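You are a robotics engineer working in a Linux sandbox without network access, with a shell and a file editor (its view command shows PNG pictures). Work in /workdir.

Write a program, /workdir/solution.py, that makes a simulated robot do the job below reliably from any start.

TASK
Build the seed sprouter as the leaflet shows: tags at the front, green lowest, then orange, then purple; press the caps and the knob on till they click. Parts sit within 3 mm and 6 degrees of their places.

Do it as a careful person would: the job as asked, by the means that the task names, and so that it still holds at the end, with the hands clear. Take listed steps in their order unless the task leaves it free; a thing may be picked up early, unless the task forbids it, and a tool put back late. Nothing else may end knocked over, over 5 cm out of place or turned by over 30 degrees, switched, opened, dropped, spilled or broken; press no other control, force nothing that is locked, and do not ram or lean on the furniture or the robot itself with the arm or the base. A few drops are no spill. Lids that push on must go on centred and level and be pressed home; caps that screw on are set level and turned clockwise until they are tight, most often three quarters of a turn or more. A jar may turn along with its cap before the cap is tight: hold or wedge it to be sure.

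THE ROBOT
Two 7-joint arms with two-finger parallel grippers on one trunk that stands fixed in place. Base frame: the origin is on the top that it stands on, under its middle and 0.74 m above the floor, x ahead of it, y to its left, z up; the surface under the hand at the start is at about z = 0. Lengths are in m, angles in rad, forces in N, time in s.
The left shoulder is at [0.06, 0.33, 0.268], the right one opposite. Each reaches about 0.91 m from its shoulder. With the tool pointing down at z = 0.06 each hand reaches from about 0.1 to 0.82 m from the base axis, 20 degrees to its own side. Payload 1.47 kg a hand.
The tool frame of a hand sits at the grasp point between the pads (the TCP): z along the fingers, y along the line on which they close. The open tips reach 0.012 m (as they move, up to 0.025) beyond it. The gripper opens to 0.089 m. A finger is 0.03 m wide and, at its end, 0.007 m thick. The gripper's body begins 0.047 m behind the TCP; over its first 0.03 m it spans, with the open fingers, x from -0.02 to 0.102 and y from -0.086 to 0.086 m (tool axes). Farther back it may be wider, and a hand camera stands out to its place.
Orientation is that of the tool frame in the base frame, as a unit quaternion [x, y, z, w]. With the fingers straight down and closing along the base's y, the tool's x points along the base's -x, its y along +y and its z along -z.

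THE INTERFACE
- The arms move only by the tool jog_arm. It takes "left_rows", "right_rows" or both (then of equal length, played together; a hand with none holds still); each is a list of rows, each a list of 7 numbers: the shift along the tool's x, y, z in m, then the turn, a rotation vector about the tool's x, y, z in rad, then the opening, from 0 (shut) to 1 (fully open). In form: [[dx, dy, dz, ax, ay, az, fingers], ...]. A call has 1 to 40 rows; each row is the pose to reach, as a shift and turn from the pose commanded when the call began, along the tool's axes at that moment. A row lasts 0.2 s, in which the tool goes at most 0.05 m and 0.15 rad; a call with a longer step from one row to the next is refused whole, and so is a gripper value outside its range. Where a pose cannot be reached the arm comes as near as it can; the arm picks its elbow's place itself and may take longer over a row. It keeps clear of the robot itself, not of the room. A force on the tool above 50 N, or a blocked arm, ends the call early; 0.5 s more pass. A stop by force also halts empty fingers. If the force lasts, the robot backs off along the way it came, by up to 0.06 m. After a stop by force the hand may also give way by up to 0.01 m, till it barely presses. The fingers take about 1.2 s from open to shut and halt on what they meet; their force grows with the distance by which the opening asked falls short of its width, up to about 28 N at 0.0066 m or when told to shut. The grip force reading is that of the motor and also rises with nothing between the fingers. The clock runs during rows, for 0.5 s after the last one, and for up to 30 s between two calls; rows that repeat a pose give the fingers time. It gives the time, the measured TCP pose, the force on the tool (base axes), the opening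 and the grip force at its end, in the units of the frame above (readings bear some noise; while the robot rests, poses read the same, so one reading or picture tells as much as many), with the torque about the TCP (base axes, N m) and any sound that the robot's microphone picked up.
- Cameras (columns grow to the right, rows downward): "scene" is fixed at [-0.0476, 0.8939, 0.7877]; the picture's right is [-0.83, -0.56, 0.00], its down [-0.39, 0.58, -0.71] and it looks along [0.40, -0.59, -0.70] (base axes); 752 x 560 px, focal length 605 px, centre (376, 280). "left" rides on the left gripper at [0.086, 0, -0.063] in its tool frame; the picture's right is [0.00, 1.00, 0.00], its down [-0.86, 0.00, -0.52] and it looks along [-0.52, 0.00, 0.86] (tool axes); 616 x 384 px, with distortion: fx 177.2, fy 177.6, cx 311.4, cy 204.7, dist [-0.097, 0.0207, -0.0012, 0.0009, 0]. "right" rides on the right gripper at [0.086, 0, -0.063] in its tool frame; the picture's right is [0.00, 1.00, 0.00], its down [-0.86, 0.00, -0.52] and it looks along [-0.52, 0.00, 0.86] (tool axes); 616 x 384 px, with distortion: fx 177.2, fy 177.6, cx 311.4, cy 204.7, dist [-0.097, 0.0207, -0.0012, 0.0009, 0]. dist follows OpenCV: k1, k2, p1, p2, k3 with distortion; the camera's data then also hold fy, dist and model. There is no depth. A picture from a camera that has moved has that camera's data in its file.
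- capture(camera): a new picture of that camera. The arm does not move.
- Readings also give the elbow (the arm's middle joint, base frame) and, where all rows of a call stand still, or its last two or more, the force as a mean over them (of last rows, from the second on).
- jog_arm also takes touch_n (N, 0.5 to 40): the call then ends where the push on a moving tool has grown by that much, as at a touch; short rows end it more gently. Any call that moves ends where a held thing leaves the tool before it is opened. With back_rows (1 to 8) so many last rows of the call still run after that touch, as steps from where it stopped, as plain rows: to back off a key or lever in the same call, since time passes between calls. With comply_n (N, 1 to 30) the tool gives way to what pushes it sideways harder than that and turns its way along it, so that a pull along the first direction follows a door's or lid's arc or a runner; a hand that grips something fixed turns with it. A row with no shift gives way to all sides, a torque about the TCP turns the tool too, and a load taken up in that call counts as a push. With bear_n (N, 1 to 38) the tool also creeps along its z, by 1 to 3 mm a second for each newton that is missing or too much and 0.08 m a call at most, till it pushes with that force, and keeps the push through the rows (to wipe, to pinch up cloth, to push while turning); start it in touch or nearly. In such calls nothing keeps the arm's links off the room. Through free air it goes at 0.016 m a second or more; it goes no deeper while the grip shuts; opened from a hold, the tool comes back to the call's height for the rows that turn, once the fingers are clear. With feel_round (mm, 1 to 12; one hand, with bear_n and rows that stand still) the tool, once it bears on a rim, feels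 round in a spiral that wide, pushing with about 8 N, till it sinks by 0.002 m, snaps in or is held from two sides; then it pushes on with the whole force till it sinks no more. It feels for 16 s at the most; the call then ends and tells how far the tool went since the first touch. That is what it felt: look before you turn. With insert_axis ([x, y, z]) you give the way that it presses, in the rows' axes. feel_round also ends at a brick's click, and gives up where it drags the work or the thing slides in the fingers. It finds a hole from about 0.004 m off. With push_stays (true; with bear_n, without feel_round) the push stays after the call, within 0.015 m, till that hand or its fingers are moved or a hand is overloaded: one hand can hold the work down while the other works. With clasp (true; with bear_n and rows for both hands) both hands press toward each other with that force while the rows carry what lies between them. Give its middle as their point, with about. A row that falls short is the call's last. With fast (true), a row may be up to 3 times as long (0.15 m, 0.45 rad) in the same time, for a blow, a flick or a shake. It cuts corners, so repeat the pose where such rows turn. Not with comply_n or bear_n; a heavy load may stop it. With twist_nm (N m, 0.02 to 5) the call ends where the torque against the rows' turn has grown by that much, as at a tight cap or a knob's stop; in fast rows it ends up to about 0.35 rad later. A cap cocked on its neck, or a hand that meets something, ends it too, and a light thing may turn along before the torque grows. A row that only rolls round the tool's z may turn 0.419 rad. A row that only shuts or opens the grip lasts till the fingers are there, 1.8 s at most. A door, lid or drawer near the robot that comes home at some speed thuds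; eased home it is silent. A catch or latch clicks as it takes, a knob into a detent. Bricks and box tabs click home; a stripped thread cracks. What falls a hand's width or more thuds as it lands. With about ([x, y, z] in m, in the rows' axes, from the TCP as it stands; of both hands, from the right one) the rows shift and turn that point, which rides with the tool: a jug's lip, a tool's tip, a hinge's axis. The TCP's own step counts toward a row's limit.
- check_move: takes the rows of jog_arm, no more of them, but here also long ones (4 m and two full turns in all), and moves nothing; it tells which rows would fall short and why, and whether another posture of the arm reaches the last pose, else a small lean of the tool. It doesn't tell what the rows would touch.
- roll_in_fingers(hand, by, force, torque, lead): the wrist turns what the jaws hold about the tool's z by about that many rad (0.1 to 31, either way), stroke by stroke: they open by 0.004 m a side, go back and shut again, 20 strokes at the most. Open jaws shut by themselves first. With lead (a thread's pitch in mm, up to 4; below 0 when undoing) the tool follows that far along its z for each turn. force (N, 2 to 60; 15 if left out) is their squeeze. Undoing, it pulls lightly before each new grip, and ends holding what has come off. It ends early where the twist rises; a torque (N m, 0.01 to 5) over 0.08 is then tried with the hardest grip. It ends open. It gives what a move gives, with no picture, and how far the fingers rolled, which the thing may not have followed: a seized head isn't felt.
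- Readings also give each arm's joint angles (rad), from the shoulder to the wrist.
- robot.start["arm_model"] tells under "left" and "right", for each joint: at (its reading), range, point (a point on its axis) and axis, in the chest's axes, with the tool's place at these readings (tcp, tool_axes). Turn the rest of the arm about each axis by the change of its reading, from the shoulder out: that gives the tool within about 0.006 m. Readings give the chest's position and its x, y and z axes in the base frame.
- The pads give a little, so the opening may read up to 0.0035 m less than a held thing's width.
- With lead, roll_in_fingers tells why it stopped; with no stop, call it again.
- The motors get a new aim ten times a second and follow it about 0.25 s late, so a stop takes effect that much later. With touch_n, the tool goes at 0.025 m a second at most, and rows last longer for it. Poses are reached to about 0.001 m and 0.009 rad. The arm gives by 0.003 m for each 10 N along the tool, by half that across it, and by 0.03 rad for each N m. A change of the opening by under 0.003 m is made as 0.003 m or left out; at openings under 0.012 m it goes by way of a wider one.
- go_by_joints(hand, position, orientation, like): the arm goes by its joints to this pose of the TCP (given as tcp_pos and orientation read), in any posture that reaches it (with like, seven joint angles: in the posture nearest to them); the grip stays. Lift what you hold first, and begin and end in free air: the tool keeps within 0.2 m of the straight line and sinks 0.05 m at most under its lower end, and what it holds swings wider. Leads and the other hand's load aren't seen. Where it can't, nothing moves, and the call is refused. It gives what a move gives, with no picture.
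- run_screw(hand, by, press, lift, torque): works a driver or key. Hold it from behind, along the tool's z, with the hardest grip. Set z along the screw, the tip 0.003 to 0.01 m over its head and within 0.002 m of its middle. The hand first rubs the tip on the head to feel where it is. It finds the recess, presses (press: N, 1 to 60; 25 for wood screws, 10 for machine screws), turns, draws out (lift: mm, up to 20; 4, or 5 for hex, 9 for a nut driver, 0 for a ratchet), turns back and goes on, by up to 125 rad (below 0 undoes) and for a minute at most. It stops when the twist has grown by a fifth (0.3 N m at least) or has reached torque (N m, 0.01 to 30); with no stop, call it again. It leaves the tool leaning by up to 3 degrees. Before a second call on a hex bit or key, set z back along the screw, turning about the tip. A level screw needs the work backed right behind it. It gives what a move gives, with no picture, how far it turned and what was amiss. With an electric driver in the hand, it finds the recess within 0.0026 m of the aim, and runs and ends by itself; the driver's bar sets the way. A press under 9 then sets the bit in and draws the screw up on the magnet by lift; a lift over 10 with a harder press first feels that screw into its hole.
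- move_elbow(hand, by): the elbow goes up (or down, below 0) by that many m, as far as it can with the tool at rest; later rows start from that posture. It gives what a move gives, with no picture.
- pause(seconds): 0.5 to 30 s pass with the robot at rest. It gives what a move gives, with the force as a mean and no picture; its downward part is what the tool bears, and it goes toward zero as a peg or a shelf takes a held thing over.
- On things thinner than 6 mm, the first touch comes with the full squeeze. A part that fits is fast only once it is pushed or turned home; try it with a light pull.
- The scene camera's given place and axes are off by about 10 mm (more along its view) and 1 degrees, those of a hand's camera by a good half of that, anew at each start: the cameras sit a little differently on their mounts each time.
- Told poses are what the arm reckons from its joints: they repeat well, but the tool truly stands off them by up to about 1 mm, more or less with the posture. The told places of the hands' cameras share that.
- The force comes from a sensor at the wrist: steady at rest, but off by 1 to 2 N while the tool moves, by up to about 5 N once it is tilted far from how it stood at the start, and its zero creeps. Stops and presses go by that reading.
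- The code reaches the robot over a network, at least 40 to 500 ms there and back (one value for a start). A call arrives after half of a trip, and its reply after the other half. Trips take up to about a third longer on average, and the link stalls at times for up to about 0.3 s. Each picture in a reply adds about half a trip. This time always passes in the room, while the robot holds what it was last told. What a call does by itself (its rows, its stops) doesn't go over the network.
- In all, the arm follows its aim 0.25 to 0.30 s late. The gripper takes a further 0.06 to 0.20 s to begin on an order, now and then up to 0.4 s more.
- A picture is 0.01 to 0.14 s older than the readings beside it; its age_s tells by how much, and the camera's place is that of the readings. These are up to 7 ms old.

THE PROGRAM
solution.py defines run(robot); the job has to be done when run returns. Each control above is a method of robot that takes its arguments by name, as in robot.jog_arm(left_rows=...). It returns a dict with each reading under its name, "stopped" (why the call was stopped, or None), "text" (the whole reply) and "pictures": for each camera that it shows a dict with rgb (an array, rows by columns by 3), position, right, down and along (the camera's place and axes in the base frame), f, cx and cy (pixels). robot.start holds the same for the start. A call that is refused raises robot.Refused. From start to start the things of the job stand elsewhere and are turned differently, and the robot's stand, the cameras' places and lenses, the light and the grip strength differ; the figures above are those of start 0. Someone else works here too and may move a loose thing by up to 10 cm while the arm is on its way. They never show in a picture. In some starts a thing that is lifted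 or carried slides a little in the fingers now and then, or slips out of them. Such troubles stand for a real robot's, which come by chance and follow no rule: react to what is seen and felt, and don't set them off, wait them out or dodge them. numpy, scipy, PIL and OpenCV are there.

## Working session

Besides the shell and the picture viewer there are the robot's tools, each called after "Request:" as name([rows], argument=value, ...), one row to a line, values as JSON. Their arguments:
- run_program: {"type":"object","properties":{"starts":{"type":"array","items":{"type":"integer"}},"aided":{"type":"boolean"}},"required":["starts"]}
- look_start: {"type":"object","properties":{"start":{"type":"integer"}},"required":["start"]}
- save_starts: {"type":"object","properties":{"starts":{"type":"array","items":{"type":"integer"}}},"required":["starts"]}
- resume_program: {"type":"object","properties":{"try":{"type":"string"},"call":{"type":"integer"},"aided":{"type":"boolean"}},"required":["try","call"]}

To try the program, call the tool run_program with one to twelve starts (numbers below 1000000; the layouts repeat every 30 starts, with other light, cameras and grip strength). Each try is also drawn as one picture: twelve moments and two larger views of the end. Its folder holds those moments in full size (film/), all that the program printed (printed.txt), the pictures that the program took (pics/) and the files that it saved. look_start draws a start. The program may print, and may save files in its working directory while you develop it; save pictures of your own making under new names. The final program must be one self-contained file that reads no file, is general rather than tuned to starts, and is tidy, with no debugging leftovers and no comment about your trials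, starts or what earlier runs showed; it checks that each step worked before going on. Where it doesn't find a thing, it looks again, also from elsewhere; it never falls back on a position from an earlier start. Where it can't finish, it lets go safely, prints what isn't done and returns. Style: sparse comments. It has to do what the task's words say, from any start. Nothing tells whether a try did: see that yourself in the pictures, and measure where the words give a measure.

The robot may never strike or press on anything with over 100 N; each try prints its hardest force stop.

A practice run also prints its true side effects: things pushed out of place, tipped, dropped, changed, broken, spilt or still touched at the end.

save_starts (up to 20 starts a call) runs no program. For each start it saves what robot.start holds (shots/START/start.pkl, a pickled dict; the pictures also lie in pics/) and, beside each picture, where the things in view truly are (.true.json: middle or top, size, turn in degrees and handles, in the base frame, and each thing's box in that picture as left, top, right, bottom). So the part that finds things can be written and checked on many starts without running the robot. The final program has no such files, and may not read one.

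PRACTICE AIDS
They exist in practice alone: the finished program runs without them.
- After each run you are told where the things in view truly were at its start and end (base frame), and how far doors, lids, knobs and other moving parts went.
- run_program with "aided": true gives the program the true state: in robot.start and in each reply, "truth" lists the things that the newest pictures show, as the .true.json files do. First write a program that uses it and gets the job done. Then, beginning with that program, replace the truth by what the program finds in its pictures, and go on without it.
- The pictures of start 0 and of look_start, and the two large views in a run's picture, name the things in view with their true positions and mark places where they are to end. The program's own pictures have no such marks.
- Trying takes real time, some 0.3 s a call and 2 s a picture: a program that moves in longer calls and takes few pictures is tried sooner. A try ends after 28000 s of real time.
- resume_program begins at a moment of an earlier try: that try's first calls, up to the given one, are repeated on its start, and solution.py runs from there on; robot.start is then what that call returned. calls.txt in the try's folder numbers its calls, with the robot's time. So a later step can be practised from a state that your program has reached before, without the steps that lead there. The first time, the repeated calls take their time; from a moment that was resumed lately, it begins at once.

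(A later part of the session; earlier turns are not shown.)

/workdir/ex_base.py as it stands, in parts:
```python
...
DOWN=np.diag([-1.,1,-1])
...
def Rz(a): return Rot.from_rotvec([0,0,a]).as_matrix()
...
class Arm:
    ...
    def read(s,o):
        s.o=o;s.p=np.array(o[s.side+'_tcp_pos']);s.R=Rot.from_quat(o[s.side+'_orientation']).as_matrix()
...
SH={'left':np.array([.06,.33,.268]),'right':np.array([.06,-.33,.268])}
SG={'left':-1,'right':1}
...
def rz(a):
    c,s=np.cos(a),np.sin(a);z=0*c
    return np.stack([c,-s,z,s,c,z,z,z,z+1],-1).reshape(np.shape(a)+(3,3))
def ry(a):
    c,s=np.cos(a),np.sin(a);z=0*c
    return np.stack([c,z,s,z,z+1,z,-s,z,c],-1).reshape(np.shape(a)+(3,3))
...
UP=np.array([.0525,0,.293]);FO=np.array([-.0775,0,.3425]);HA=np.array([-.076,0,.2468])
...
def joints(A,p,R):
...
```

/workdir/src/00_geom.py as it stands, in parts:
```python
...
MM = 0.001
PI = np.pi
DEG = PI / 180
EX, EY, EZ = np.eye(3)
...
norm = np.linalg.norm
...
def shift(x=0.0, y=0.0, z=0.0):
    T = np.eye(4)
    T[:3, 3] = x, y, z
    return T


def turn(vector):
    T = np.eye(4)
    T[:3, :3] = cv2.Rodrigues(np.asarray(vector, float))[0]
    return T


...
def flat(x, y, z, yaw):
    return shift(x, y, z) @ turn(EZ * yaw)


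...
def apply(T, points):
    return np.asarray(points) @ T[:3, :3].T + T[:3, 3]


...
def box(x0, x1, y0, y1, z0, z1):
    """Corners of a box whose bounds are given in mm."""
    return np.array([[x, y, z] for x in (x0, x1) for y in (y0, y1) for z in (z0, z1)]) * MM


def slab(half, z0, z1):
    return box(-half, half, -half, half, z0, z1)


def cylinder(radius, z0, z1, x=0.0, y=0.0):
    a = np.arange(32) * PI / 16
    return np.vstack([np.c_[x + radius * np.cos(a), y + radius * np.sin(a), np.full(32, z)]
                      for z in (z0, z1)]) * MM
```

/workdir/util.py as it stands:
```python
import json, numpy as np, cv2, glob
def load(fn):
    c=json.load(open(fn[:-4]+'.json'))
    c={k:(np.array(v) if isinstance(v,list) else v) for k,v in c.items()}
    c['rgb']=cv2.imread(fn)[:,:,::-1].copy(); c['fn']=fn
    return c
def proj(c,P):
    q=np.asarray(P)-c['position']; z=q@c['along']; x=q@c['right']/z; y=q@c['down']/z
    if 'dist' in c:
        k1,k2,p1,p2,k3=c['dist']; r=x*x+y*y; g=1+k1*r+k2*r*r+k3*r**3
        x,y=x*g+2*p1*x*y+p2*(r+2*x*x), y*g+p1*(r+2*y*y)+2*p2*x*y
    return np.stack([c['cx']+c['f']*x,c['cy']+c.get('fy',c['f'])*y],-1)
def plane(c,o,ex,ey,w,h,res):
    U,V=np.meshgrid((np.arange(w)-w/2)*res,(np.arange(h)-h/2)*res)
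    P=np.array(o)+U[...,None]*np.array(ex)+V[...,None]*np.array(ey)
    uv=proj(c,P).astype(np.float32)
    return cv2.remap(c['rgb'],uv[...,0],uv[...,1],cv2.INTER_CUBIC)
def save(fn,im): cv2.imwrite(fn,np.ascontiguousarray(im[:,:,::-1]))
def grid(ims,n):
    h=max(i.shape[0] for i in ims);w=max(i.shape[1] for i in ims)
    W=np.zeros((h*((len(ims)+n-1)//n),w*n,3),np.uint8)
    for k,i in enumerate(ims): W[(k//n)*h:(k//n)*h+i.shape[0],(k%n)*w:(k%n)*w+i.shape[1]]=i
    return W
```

View /workdir/v/a.png

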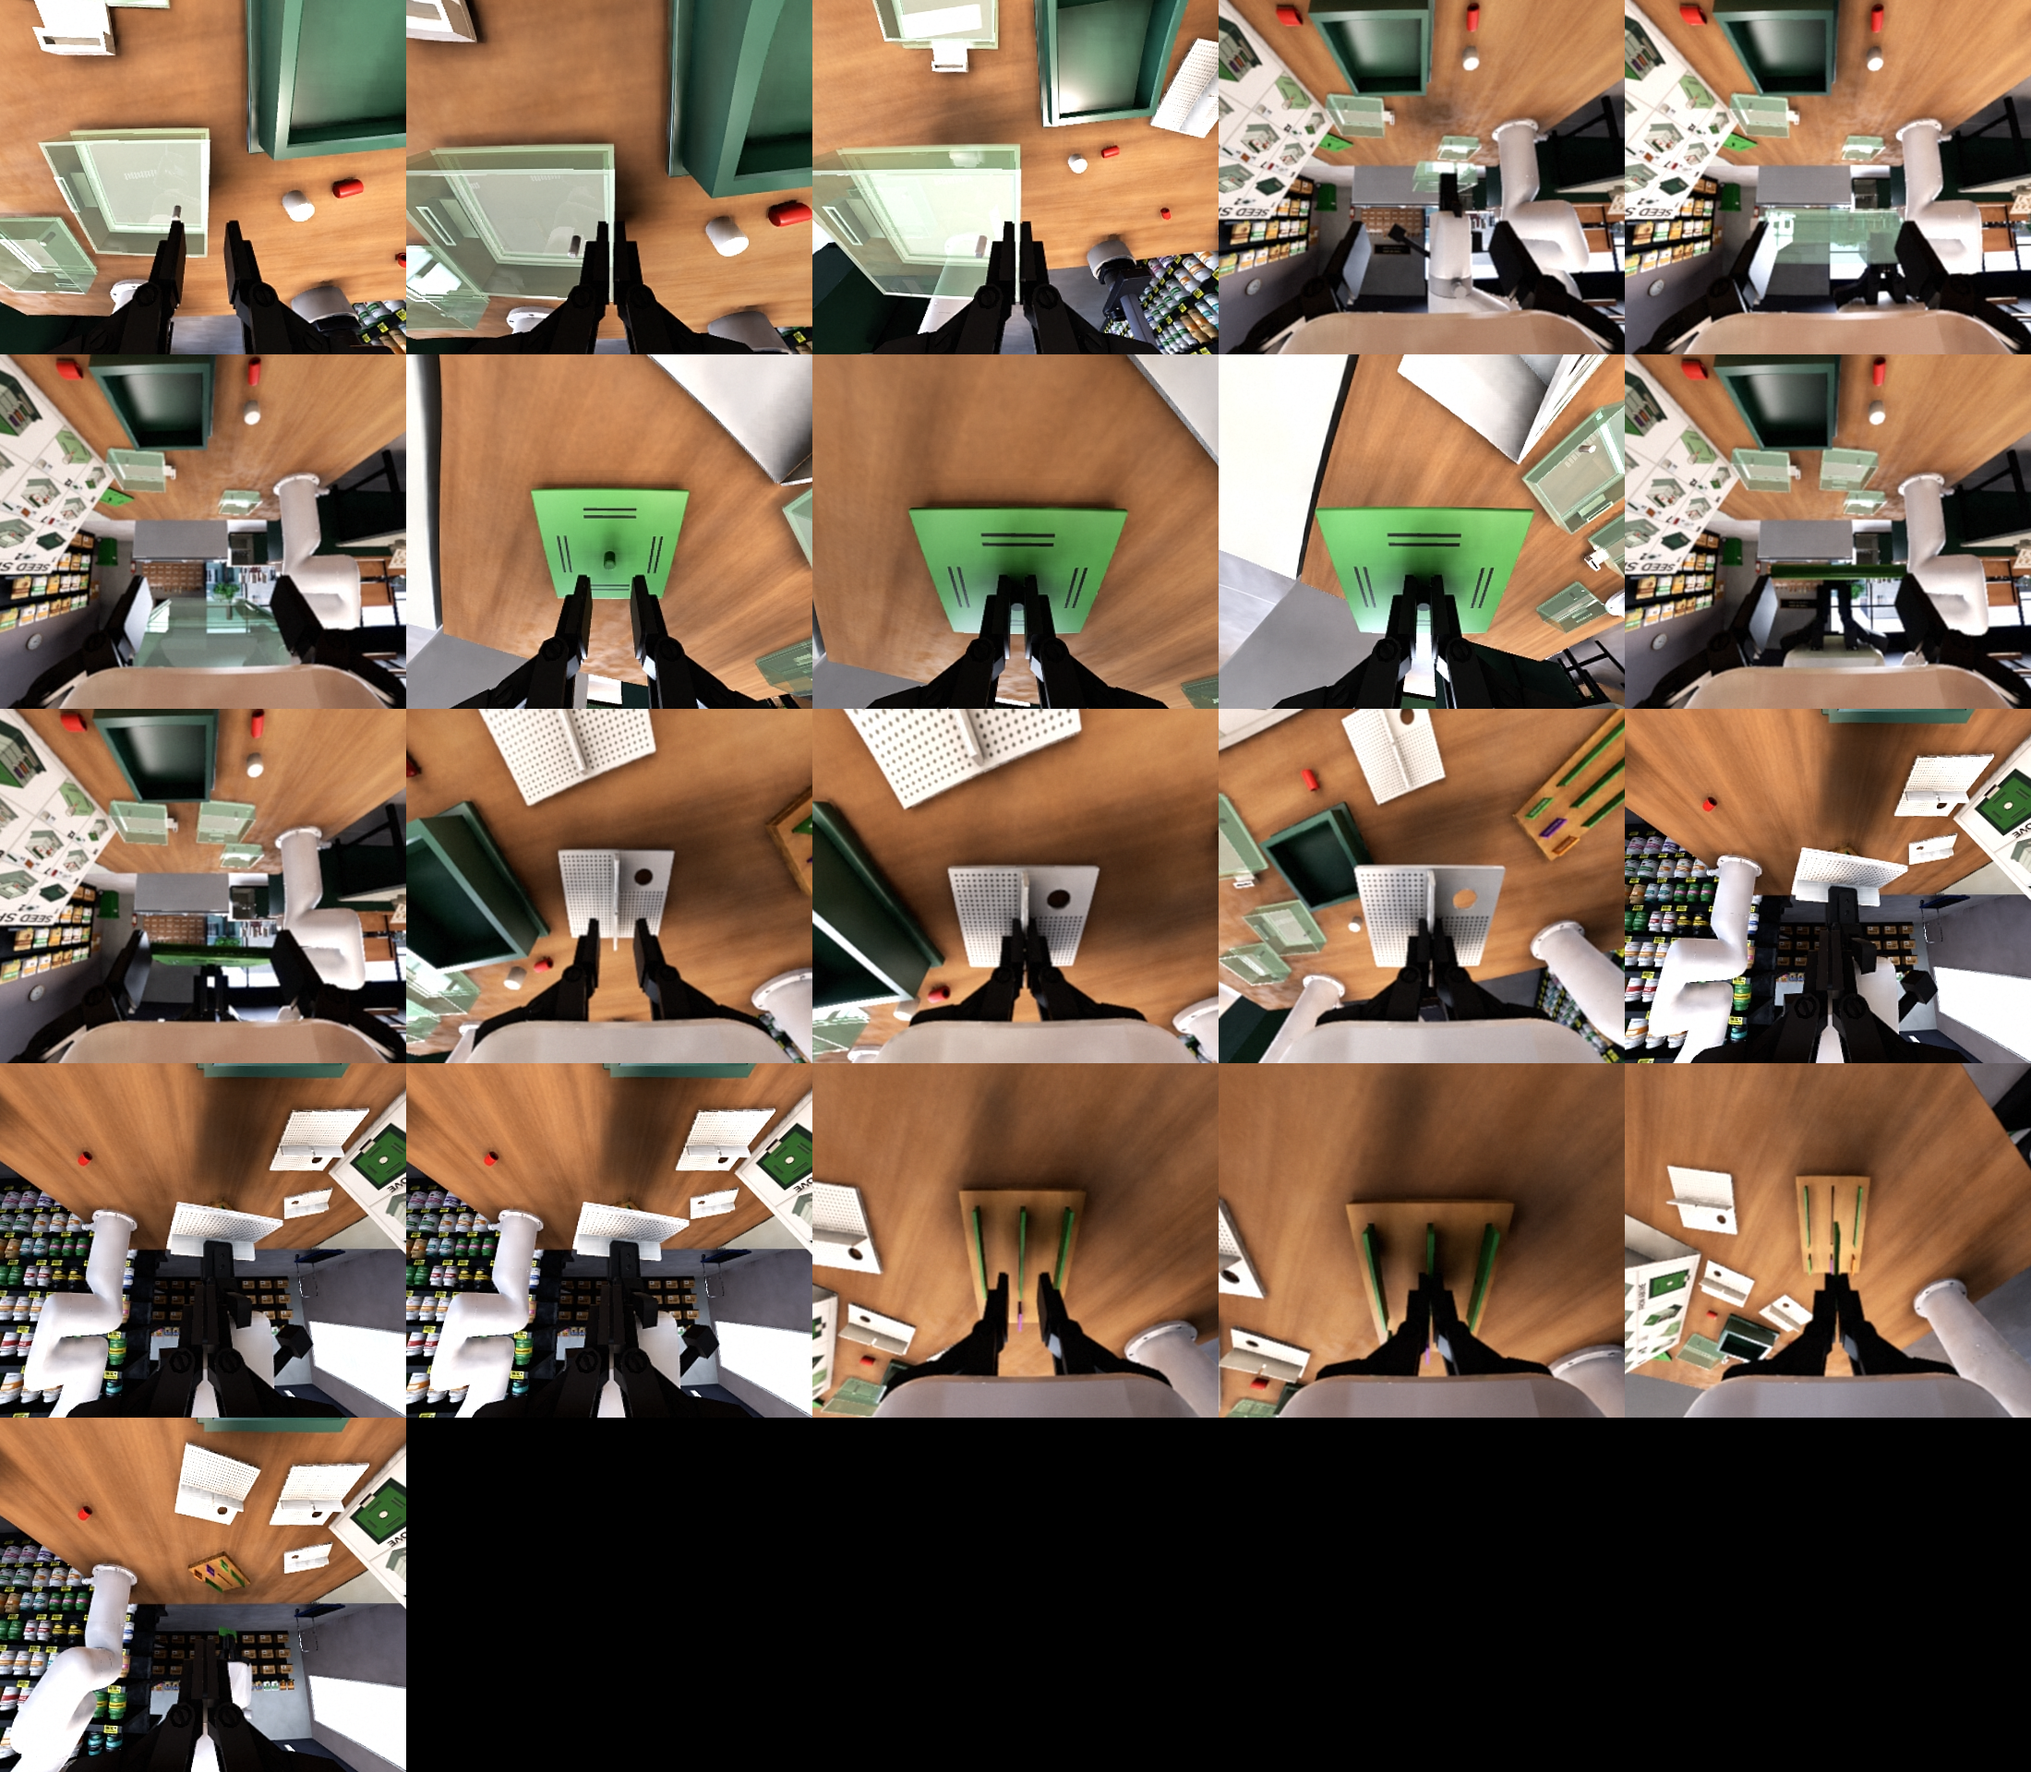

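```bash
cd /workdir; cat > meas.py <<'E'
from util import *
exec(open('src/00_geom.py').read())
from scipy.optimize import least_squares
np.set_printoptions(precision=4,suppress=True,linewidth=160)
fs=sorted(glob.glob('runs/005_start1/pics/*_[lr]*.png'))[2:]
C=[load(f) for f in fs]
def corr(c,x):
    R=np.c_[c['right'],c['down'],c['along']];d=dict(c);d['position']=c['position']+R@x[:3]
    R=R@Rotation.from_rotvec(x[3:6]).as_matrix();d['right'],d['down'],d['along']=R.T;d['f']=c['f']*(1+x[6]);d['fy']=c['fy']*(1+x[6])
    d['cx']=c['cx']+x[7]*177;d['cy']=c['cy']+x[8]*177;d['dist']=c['dist']+[x[9],0,0,0,0];return d
PALE=np.array([-.3,.3,1]);GREEN=np.array([-1,1,0]);LIGHT=np.ones(3)/3;RED=np.array([.4,-1,0])
def models(D):
    g=type('g',(),D)
    return dict(
     tray=[(slab(58,g.tz,42),PALE),(box(-g.hx,g.hx,-g.hy0,-g.hy1,g.hz0,g.hz1),PALE),(box(-g.sx,g.sx,-g.sy-g.sw,-g.sy+g.sw,g.hz1,g.hz1),-LIGHT)],
     basin=[(slab(g.bo,g.bz,46),GREEN),(slab(72,0,g.bz),GREEN),(slab(g.bi,46,46),None)],
     lid=[(slab(58,g.lz0,g.lz1),GREEN)]+[(apply(turn(EZ*k*PI/2),box(-g.lb,g.lb,y-g.lw,y+g.lw,g.lz1,g.lz1)),-LIGHT) for k in range(4) for y in(g.l1,g.l2)],
     knob=[(cylinder(g.kr,0.5,g.kh),PALE)],
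     cap=[(apply(shift(z=.0075)@turn(EY*PI/2),cylinder(g.cr,-g.ch,g.ch)),RED)],
     sieve=[(slab(51,g.vz0,g.vz1),PALE),(cylinder(g.vr,g.vz1,g.vz1,g.vx,g.vy),-LIGHT)],
     rack=[(box(g.rx0,g.rx1,-g.ry,g.ry,g.rz,g.rz),None)]+[(box(-49,49,y-g.dt,y+g.dt,g.rz,28),GREEN) for y in(-40,0,40)]+[(box(g.tx-17,g.tx+17,y-1.5,y+1.5,g.rz,32),c) for y,c in((0,np.array([0,-1,1])),(40,GREEN))])
D=dict(tz=6,hx=20,hy0=83,hy1=73,hz0=6,hz1=16,sx=17.6,sy=78,sw=2.2,bo=64,bz=8,bi=55,lz0=5,lz1=9,lb=22,lw=1.2,l1=30,l2=38,kr=12,kh=22,cr=7.5,ch=12,vz0=3,vz1=6,vr=10,vx=28,vy=28,rx0=-112,rx1=58,ry=52,rz=14,dt=1.5,tx=-87)
obs=[('tray',[.2949,.245,3.0],[0,1,2,3,4]),('basin',[.393,.078,-PI/2],[5,6,7,9]),('knob',[.255,.1,0],[8,9,10,11]),('cap',[.271,.044,102*DEG],[8,9,10,11]),('lid',[.656,.403,121*DEG],[12,13,14]),('sieve',[.3416,-.0784,-1.868],[15,16,17,18]),('rack',[.393,-.35,-56*DEG],[19,20,21,22]),('tray',[.4873,.2438,-100*DEG],[6,7,5]),('sieve',[.499,-.085,-87*DEG],[15,16,17,18]),('basin',[.393,.078,-PI/2],[16,18])]
cam={'l':np.array([.0013,-.005,.0094,-.0109,-.0124,.0162,0,0,0,0]),'r':np.array([-.0038,.004,-.0064,.0166,-.0051,-.0017,0,0,0,0])}
side=lambda k:'l' if k<15 else 'r'
def samples(c,V):
    q=V-c['position'];z=q@c['along']
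    if z.min()<.005: return None
    xy=np.c_[q@c['right']/z,q@c['down']/z].astype(np.float32)
    h=cv2.convexHull(xy,returnPoints=False)[:,0];I=[];J=[];T=[]
    uv=proj(c,V)
    for i,j in zip(h,np.roll(h,-1)):
        n=int(np.clip(norm(uv[i]-uv[j])/4,1,40));I+=[i]*n;J+=[j]*n;T+=list((np.arange(n)+.5)/n)
    return np.array(I),np.array(J),np.array(T)[:,None],xy[h]
def measure(c,P,Tn,col,r):
    uv=proj(c,P);t=proj(c,P+1e-4*Tn)-uv;t/=norm(t,axis=1)[:,None];n=np.c_[t[:,1],-t[:,0]]
    s=np.arange(-r-1,r+1.01,.25);im=cv2.GaussianBlur(c['rgb'].astype(np.float32),(0,0),.6)
    X=(uv[:,None]+s[None,:,None]*n[:,None]).astype(np.float32)
    p=cv2.remap(im,X[...,0],X[...,1],cv2.INTER_CUBIC);d=p[:,:-4]-p[:,4:];s=s[2:-2]
    g=norm(d,axis=2)/1.7 if col is None else d@col
    k=np.argmax((g*np.exp(-s*s/(2*r*r)))[:,1:-1]*((g[:,1:-1]>=g[:,2:])&(g[:,1:-1]>=g[:,:-2])),1)+1;a=np.arange(len(k))
    off=s[k]+.25*(g[a,k-1]-g[a,k+1])/(2*(g[a,k-1]-2*g[a,k]+g[a,k+1])-1e-6)
    ok=(g[a,k]>7)&(k>1)&(uv>5).all(1)&(uv<[610,378]).all(1)
    return uv+off[:,None]*n,n,ok
if __name__=='__main__':
  c=corr(C[11],cam['l'])
  r=least_squares(lambda x:proj(c,np.r_[x,.022])-[381/1.8+110,(897-594)/1.8],[.25,.1]);obs[2][1][:2]=r.x
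  keys=list(D);D0=np.array([D[k] for k in keys],float)
  x=np.r_[cam['l'],cam['r'],np.concatenate([o[1] for o in obs]),D0*MM]
  def un(x): return {'l':x[:10],'r':x[10:20]},x[20:20+3*len(obs)].reshape(-1,3),models(dict(zip(keys,x[20+3*len(obs):]/MM)))
  for it,rad in enumerate((8,6,4,3,2,2,2)):
    cm,ps,M=un(x);E=[]
    for oi,(nm,_,ks) in enumerate(obs):
        T=flat(ps[oi][0],ps[oi][1],0,ps[oi][2])
        for k in ks:
            c=corr(C[k],cm[side(k)]);S=[samples(c,apply(T,V)) for V,_ in M[nm]]
            for pi,(V,col) in enumerate(M[nm]):
                if S[pi] is None: continue
                V=apply(T,V);I,J,t,_=S[pi];P=V[I]*(1-t)+V[J]*t;Tn=V[J]-V[I];Tn/=norm(Tn,axis=1)[:,None]+1e-12
                u,n,ok=measure(c,P,Tn,col,min(rad,3) if nm=='lid' and pi and it else rad)
                o={'tray':{1:0,2:0,0:1},'basin':{0:1,1:0}}.get(nm,{}).get(pi)
                if o is not None and S[o] is not None:
                    q=P-c['position'];xy=np.c_[q@c['right'],q@c['down']]/(q@c['along'])[:,None]
                    ok&=np.array([cv2.pointPolygonTest(S[o][3],tuple(map(float,a)),True)<-.01 for a in xy])
                E.append((oi,k,pi,I[ok],J[ok],t[ok],u[ok],n[ok]))
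    def res(x):
        cm,ps,M=un(x);r=[];cs={k:corr(C[k],cm[side(k)]) for k in range(23)};Ts=[flat(p[0],p[1],0,p[2]) for p in ps]
        for oi,k,pi,I,J,t,u,n in E:
            V=M[obs[oi][0]][pi][0];r.append(((proj(cs[k],apply(Ts[oi],V[I]*(1-t)+V[J]*t))-u)*n).sum(1))
        return np.concatenate(r)
    x0=x.copy();x0[:20]=0;x0[-len(D0):]=D0*MM
    li=[1e-5]*4 if it<5 else [.02,.01,.01,.01]
    sig=np.r_[([.01]*3+[.02]*3+li)*2,[1]*3*len(obs),[.003]*len(D0)]
    for _ in range(3):
        r=res(x);Jm=np.array([(res(x+e)-r)/1e-6 for e in np.eye(len(x))*1e-6]).T
        dx=0*x
        for _ in range(5):
            w=1/(1+((r+Jm@dx)/(rad/5))**2);H=Jm.T@(Jm*w[:,None])+np.diag(1/sig**2);dx=-np.linalg.solve(H,Jm.T@(w*r)+(x-x0)/sig**2)
        x=x+dx
    if it in(4,6):
      print(it,len(r),np.median(abs(r)));print(x[:10],x[10:20],un(x)[1],sep='\n');print({k:round(v/MM,1) for k,v in zip(keys,x[-len(D0):].tolist())})
  np.save('v/meas.npy',x)
  cm,ps,M=un(x);ims=[]
  for k in(2,3,6,8,13,18,19,20):
    c=corr(C[k],cm[side(k)]);im=cv2.resize(c['rgb'],None,fx=2,fy=2,interpolation=cv2.INTER_CUBIC)
    for oi,kk,pi,I,J,t,u,n in E:
        if kk!=k: continue
        V=M[obs[oi][0]][pi][0];p=ps[oi]
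        for a in proj(c,apply(flat(p[0],p[1],0,p[2]),V[I]*(1-t)+V[J]*t)): cv2.circle(im,tuple(int(round(b*2+.5)) for b in a),1,(0,0,255),-1)
    ims.append(im[60:600,350:890])
  save('v/a.png',grid(ims,4))
E
time python3 meas.py 2>&1 | tail -40
```

```text
4 6018 0.2372340980356385
[ 0.0007 -0.0052  0.0095 -0.0134 -0.0039  0.0023 -0.     -0.     -0.     -0.    ]
[-0.005   0.0026 -0.0064  0.0071  0.002   0.0062  0.     -0.     -0.     -0.    ]
[[ 0.2951  0.245   3.0137]
 [ 0.3932  0.0776 -1.5643]
 [ 0.26    0.0969  0.4569]
 [ 0.2716  0.0433  1.7894]
 [ 0.6564  0.4035  2.1078]
 [ 0.3415 -0.0784 -1.8696]
 [ 0.3925 -0.3502 -0.9897]
 [ 0.4881  0.2433 -1.7408]
 [ 0.4987 -0.0863 -1.5299]
 [ 0.3939  0.0779 -1.5728]]
{'tz': 6.5, 'hx': 20.5, 'hy0': 82.9, 'hy1': 73.4, 'hz0': 7.8, 'hz1': 20.8, 'sx': 17.3, 'sy': 77.9, 'sw': 1.8, 'bo': 63.8, 'bz': 9.6, 'bi': 56.4, 'lz0': 5.0, 'lz1': 10.3, 'lb': 20.2, 'lw': 1.0, 'l1': 33.7, 'l2': 37.2, 'kr': 12.1, 'kh': 21.7, 'cr': 7.2, 'ch': 11.3, 'vz0': 5.4, 'vz1': 5.9, 'vr': 8.5, 'vx': 26.0, 'vy': 26.0, 'rx0': -112.8, 'rx1': 63.5, 'ry': 55.0, 'rz': 12.5, 'dt': 1.7, 'tx': -86.9}
6 6018 0.22157073368666264
[ 0.0004 -0.0052  0.0101 -0.0083 -0.006   0.0024 -0.0063 -0.0053 -0.0059 -0.0001]
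[-0.0055  0.0023 -0.0069  0.0067  0.0014  0.006   0.0044 -0.0044 -0.0018 -0.0004]
[[ 0.2951  0.245   3.0136]
 [ 0.3932  0.0776 -1.5644]
 [ 0.26    0.0969  0.4242]
 [ 0.2716  0.0433  1.7909]
 [ 0.6564  0.4035  2.1078]
 [ 0.3415 -0.0784 -1.8689]
 [ 0.3925 -0.3501 -0.9886]
 [ 0.488   0.2438 -1.7414]
 [ 0.4987 -0.0862 -1.5303]
 [ 0.3938  0.078  -1.5709]]
{'tz': 6.7, 'hx': 20.6, 'hy0': 83.0, 'hy1': 73.5, 'hz0': 8.0, 'hz1': 20.8, 'sx': 17.4, 'sy': 77.9, 'sw': 1.8, 'bo': 63.9, 'bz': 10.5, 'bi': 56.5, 'lz0': 5.0, 'lz1': 10.4, 'lb': 20.2, 'lw': 1.0, 'l1': 33.7, 'l2': 37.2, 'kr': 12.0, 'kh': 21.7, 'cr': 7.1, 'ch': 11.3, 'vz0': 5.4, 'vz1': 5.8, 'vr': 8.5, 'vx': 26.0, 'vy': 26.0, 'rx0': -112.9, 'rx1': 63.5, 'ry': 55.0, 'rz': 12.4, 'dt': 1.6, 'tx': -87.0}
real	0m22.955s
user	0m24.830s
sys	0m0.416s
```

View /workdir/v/a.png

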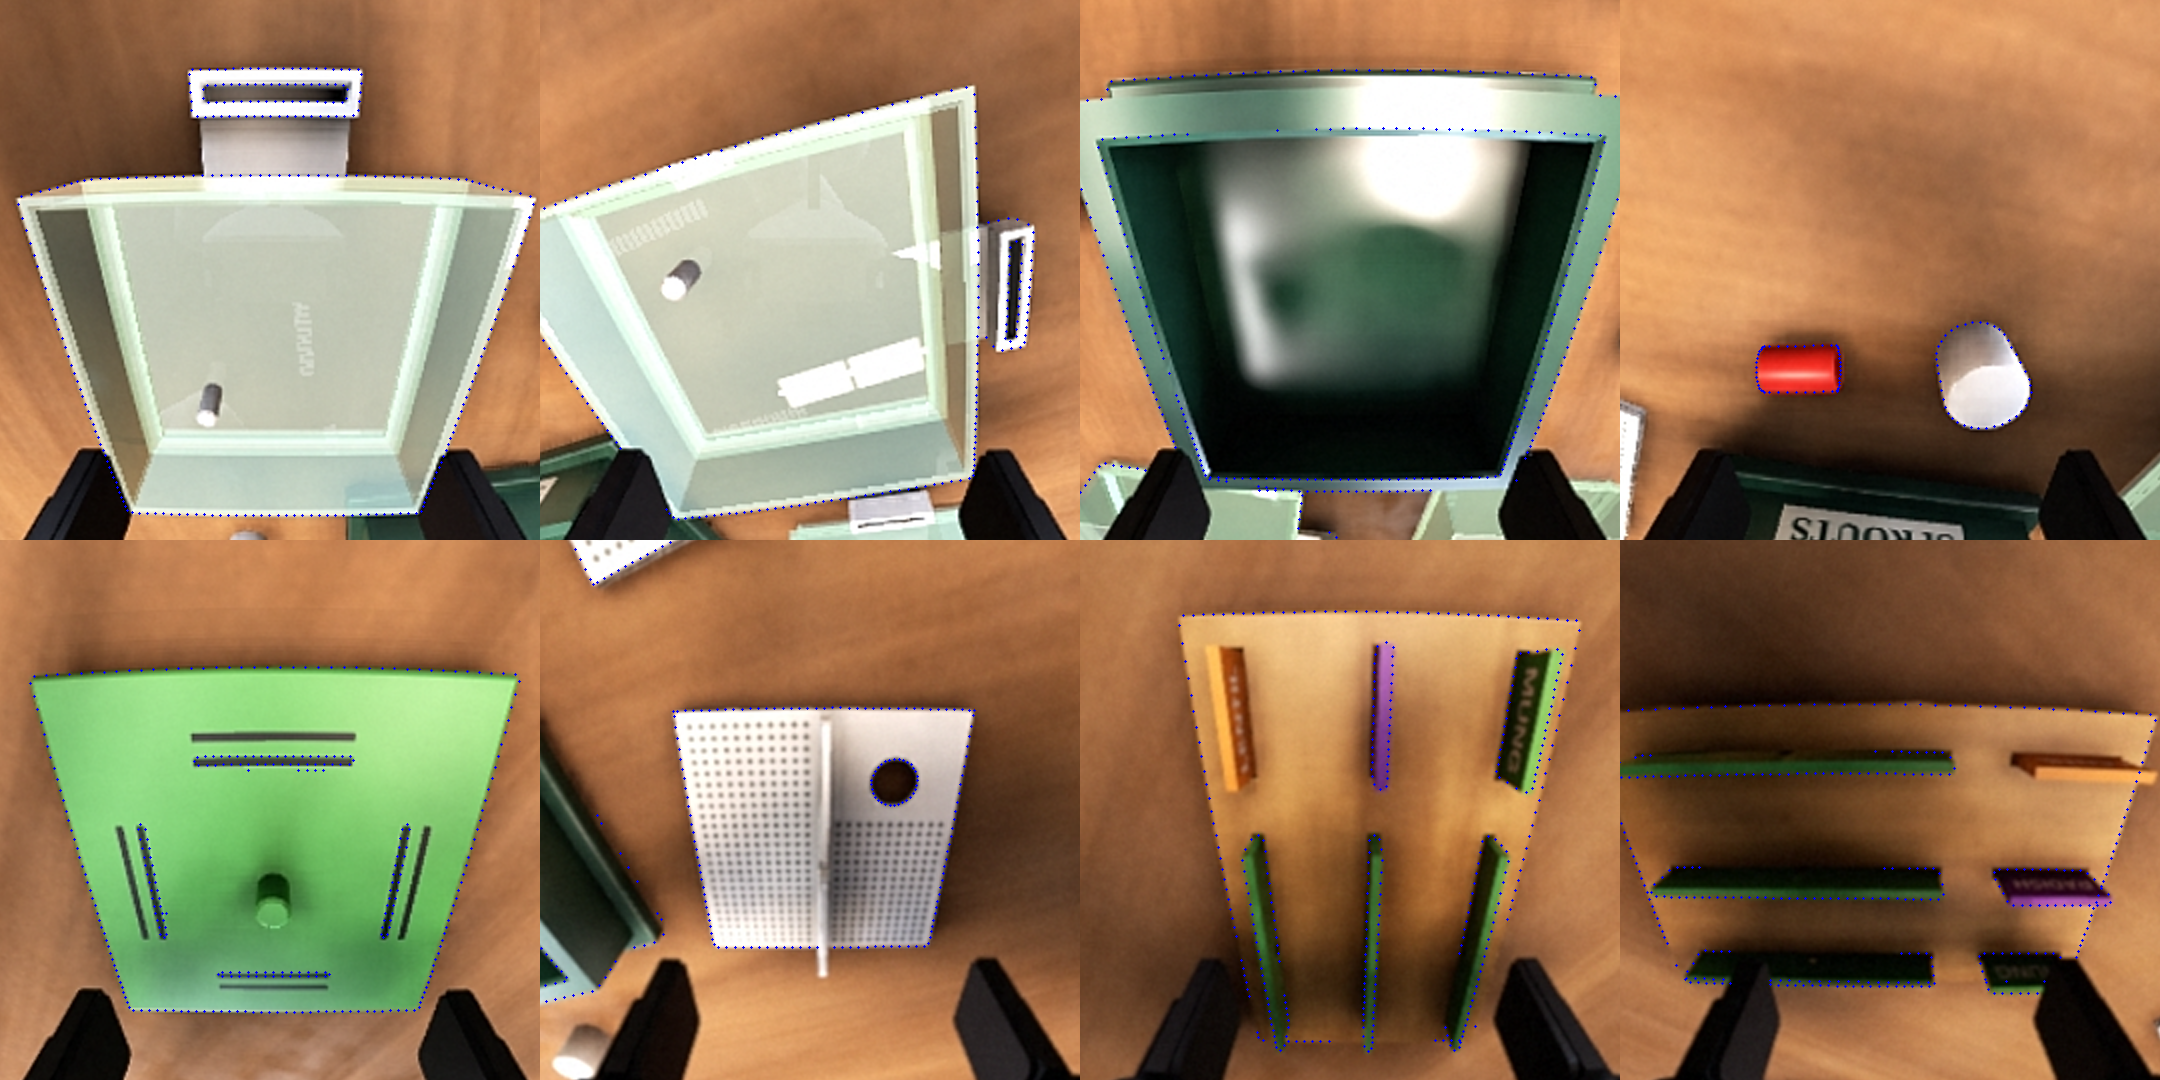

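```bash
cd /workdir; cat > meas2.py <<'E'
from meas import *
x=np.load('v/meas.npy');cm={'l':x[:10],'r':x[10:20]};ps=x[20:50].reshape(-1,3)
def crop(c,T,o,ex,ey,half,lab):
    n=440;res=2*half/n
    im=plane(c,apply(T,np.array(o)*MM),T[:3,:3]@ex,-(T[:3,:3]@ey),n,n,res*MM).copy()
    st=2 if half<=16 else 5 if half<45 else 10
    for ax,e,sg in((0,ex,1),(1,ey,-1)):
        c0=np.dot(o,e)
        for v in range(int((c0-half)//st*st),int(c0+half),st):
            p=int(round(n/2+sg*(v-c0)/res))
            cv2.line(im,*(((p,0),(p,10)) if ax==0 else((0,p),(10,p))),(0,0,255))
            if v%(2*st)==0: cv2.putText(im,str(v),(p-8,22) if ax==0 else(12,p+4),0,.4,(0,0,255))
            for w in range(0,n,8): 
                if 0<=p<n: im[(w,p) if ax==0 else(p,w)]=(0,128,255)
    cv2.putText(im,lab,(40,430),0,.6,(255,0,255),2);return im
G=lambda k:corr(C[k],cm[side(k)]);T=lambda i:flat(ps[i][0],ps[i][1],0,ps[i][2])
H=lambda f,s:corr(load('runs/006_start1/pics/'+f+'.png'),cm[s])
ims=[crop(G(2),T(0),[26,26,14],EX,EZ,16,'pipe side'),crop(G(1),T(0),[26,26,14],EY,EZ,16,'pipe side'),crop(G(0),T(0),[26,26,20],EX,EY,12,'pipe top z20'),
 crop(G(0),T(0),[50,50,42],EX,EY,14,'rim'),crop(G(0),T(0),[50,50,6],EX,EY,14,'floor z6'),
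 crop(G(2),T(0),[10,-74,20.8],EX,EY,16,'holder'),crop(G(15),T(5),[0,0,28],EX,EY,10,'notch'),crop(G(16),T(8),[0,0,15],EY,EZ,55,'rib side'),
 crop(G(15),T(3),[-12,0,7.5],EY,EZ,12,'cap -'),crop(G(16),T(3),[-12,0,7.5],EY,EZ,12,'cap -'),
 crop(G(9),T(1),[0,-64,25],EX,EZ,44,'label'),crop(G(13),T(4),[0,40,10],EX,EY,25,'lid'),crop(G(17),T(8),[1.5,0,15],EY,EZ,25,'rib side'),crop(G(22),T(6),[0,-38.5,15],EX,EZ,16,'divider'),crop(G(8),T(0),[0,58,15],EX,EZ,70,'tray side')]
save('v/a.png',grid(ims,5))
E
python3 meas2.py
```

```text
(no output)
```

View /workdir/v/a.png

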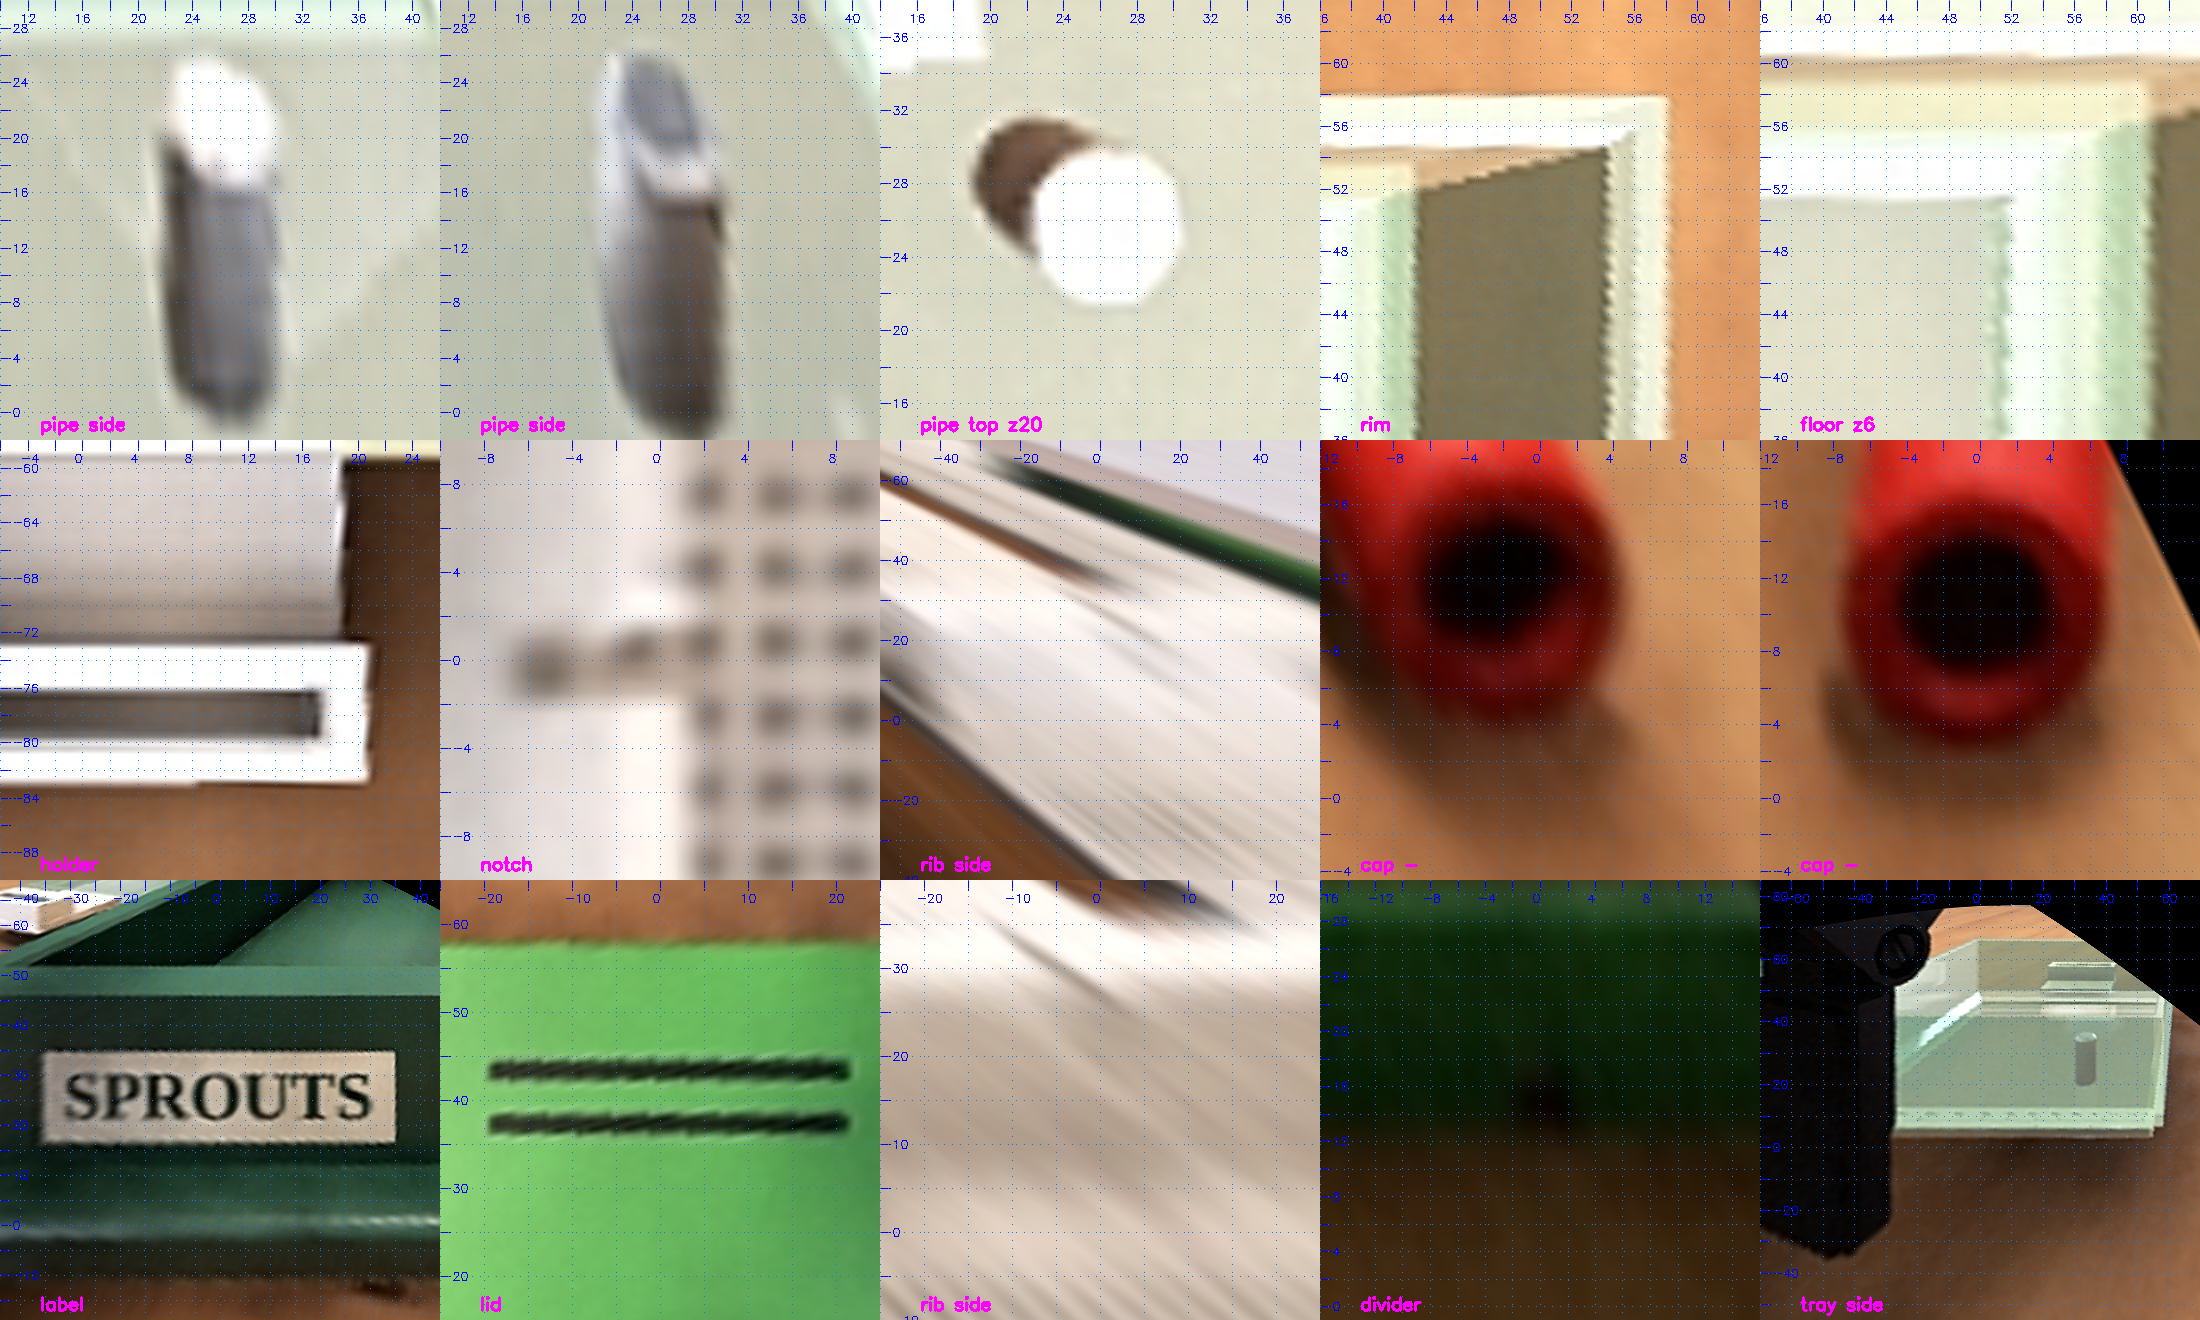

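```bash
cd /workdir
cat > meas3.py <<'E'
exec(open('meas2.py').read().split('ims=[')[0])
def tool(f):
    c=load(f);M=np.eye(4);M[:3,:3]=np.c_[c['right'],c['down'],c['along']];M[:3,3]=c['position']
    return M@inv(MT)
import pickle
d=pickle.load(open('shots/0/start.pkl','rb'));c=d['pictures']['left']
MT=np.eye(4);s,co=.5183,.8552;MT[:3,:3]=np.c_[[0,1,0],[-co,0,-s],[-s,0,co]];MT[:3,3]=[.086,0,-.063]
for i in range(4):
  d=pickle.load(open(f'shots/{i}/start.pkl','rb'))
  for sd in('left','right'): print(d['pictures'][sd]['position']-d[sd+'_tcp_pos'],d['pictures'][sd]['along'],end=' ')
  print()
TL=tool('runs/006_start1/pics/012_left.png')
ims=[crop(H('030_left','l'),tool('runs/006_start1/pics/030_left.png'),[15,10,0],EY,-EZ,40,'finger x15'),crop(H('036_left','l'),tool('runs/006_start1/pics/036_left.png'),[15,30,-20],EY,-EZ,60,'finger x15'),
 crop(H('014_right','r'),TL,[30,0,-90],EX,-EZ,130,'side'),crop(H('078_left','l'),tool('runs/006_start1/pics/076_right.png'),[0,-9,0],EX,-EZ,44,'side'),crop(H('078_left','l'),tool('runs/006_start1/pics/076_right.png'),[60,0,-60],EX,-EZ,80,'side')]
save('v/a.png',grid(ims,5))
def tri(obs):
    A=np.zeros((3,3));b=np.zeros(3)
    for s,u,v in obs:
        c=load(f'shots/{s}/pics/000_scene.png');d=c['along']+c['right']*(u-376)/c['f']+c['down']*(v-280)/c['f'];d/=norm(d);P=np.eye(3)-np.outer(d,d);A+=P;b+=P@c['position']
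    return np.linalg.solve(A,b)
ims=[]
for s in(15,23,5,19,28,10):
    c=load(f'shots/{s}/pics/000_scene.png');im=c['rgb'].copy()
    for x in(0,-.1):
      for z in np.arange(0,1,.1): cv2.circle(im,tuple(proj(c,[x,0,z]).astype(int).tolist()),3,(255,0,0) if x else(0,255,0),-1)
    ims.append(cv2.resize(im,None,fx=.8,fy=.8))
save('v/b.png',grid(ims,3))
E
python3 meas3.py
cat ex_base.py > solution.py; cat >> solution.py <<'E'
def fk(side,q):
    q=np.array(q);q[::2]*=SG[side]
    R3=rz(q[0])@ry(q[1])@rz(q[2]);R4=R3@ry(q[3]);R6=R4@rz(q[4])@ry(q[5])
    return SH[side]+R3@UP+R4@FO+R6@HA,R6@rz(q[6])@np.diag([-1.,-1,1])
def run(robot):
    L=Arm(robot,'left')
    p=np.array([0.4,0.1,0.25]);R=Rz(2)@DOWN
    joints(L,p,R)
    def mv(d,w=(0,0,0),hold=0,**kw):
        nonlocal p,R
        d=np.array(d,float);w=np.array(w,float);n=int(max(1,np.ceil(np.linalg.norm(d)/.04),np.ceil(np.linalg.norm(w)/0.14)))
        rows=[[*map(float,d*k/n),*map(float,w*k/n),1] for k in range(1,n+1)];rows+=[rows[-1]]*hold
        t=time.time();o=robot.jog_arm(left_rows=rows,**kw);p=p+R@d;R=R@Rot.from_rotvec(w).as_matrix()
        pf,Rf=fk('left',o['left_joint angles'])
        print(d,w,hold,'e',np.round(R.T@(o['left_tcp_pos']-p)*1e3,1),np.round(Rot.from_matrix(R.T@Rf).as_rotvec()*1e3,1),np.round((pf-o['left_tcp_pos'])*1e3,1),np.round(o['left_joint angles'][::2],2),o['clock'],round(time.time()-t,1))
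    mv([0,0,0]);mv([0,0,0],hold=5);mv([0,0,.1]);mv([0,0,0]);mv([.08,0,.02]);mv([0,0,0]);mv([.0005,0,0]);mv([.0005,0,0]);mv([0,.0005,0]);mv([0,-.001,0])
    for k in range(3):mv([0,0,0],[0,0,.003])
    for k in range(3):mv([0,0,0],[0,0,-.003])
    for k in range(3):mv([0,0,0],[.003,0,0])
    mv([0,0,.02],touch_n=5);mv([0,0,-.1],hold=2);mv([0,0,0],[0,0,-3]);mv([0,0,0],[0,0,3]);mv([0,0,0],[0,0,1.2]);mv([0,0,0],[0,0,-1.2]);mv([0,0,0],[0,1.1,0]);mv([0,0,0],[0,-1.1,0]);mv([-.3,0,0],[0,0,-1]);mv([0,0,.1]);
E
```

```text
[-0.0862 -0.0002  0.0631] [ 0.5181  0.0001 -0.8553] [-0.0868  0.0001  0.0639] [ 0.5183 -0.0008 -0.8552] 
[-0.0861 -0.0003  0.063 ] [ 0.5166 -0.0017 -0.8562] [-0.0868  0.0003  0.064 ] [ 0.5172 -0.0002 -0.856 ] 
[-0.0863 -0.0006  0.0629] [ 0.5204  0.0023 -0.8539] [-0.0866  0.0003  0.0639] [ 0.5188 -0.001  -0.8549] 
[-0.0859 -0.0003  0.0633] [ 0.5162 -0.0007 -0.8564] [-0.0866  0.0004  0.064 ] [ 0.5144 -0.0027 -0.8575] 
```

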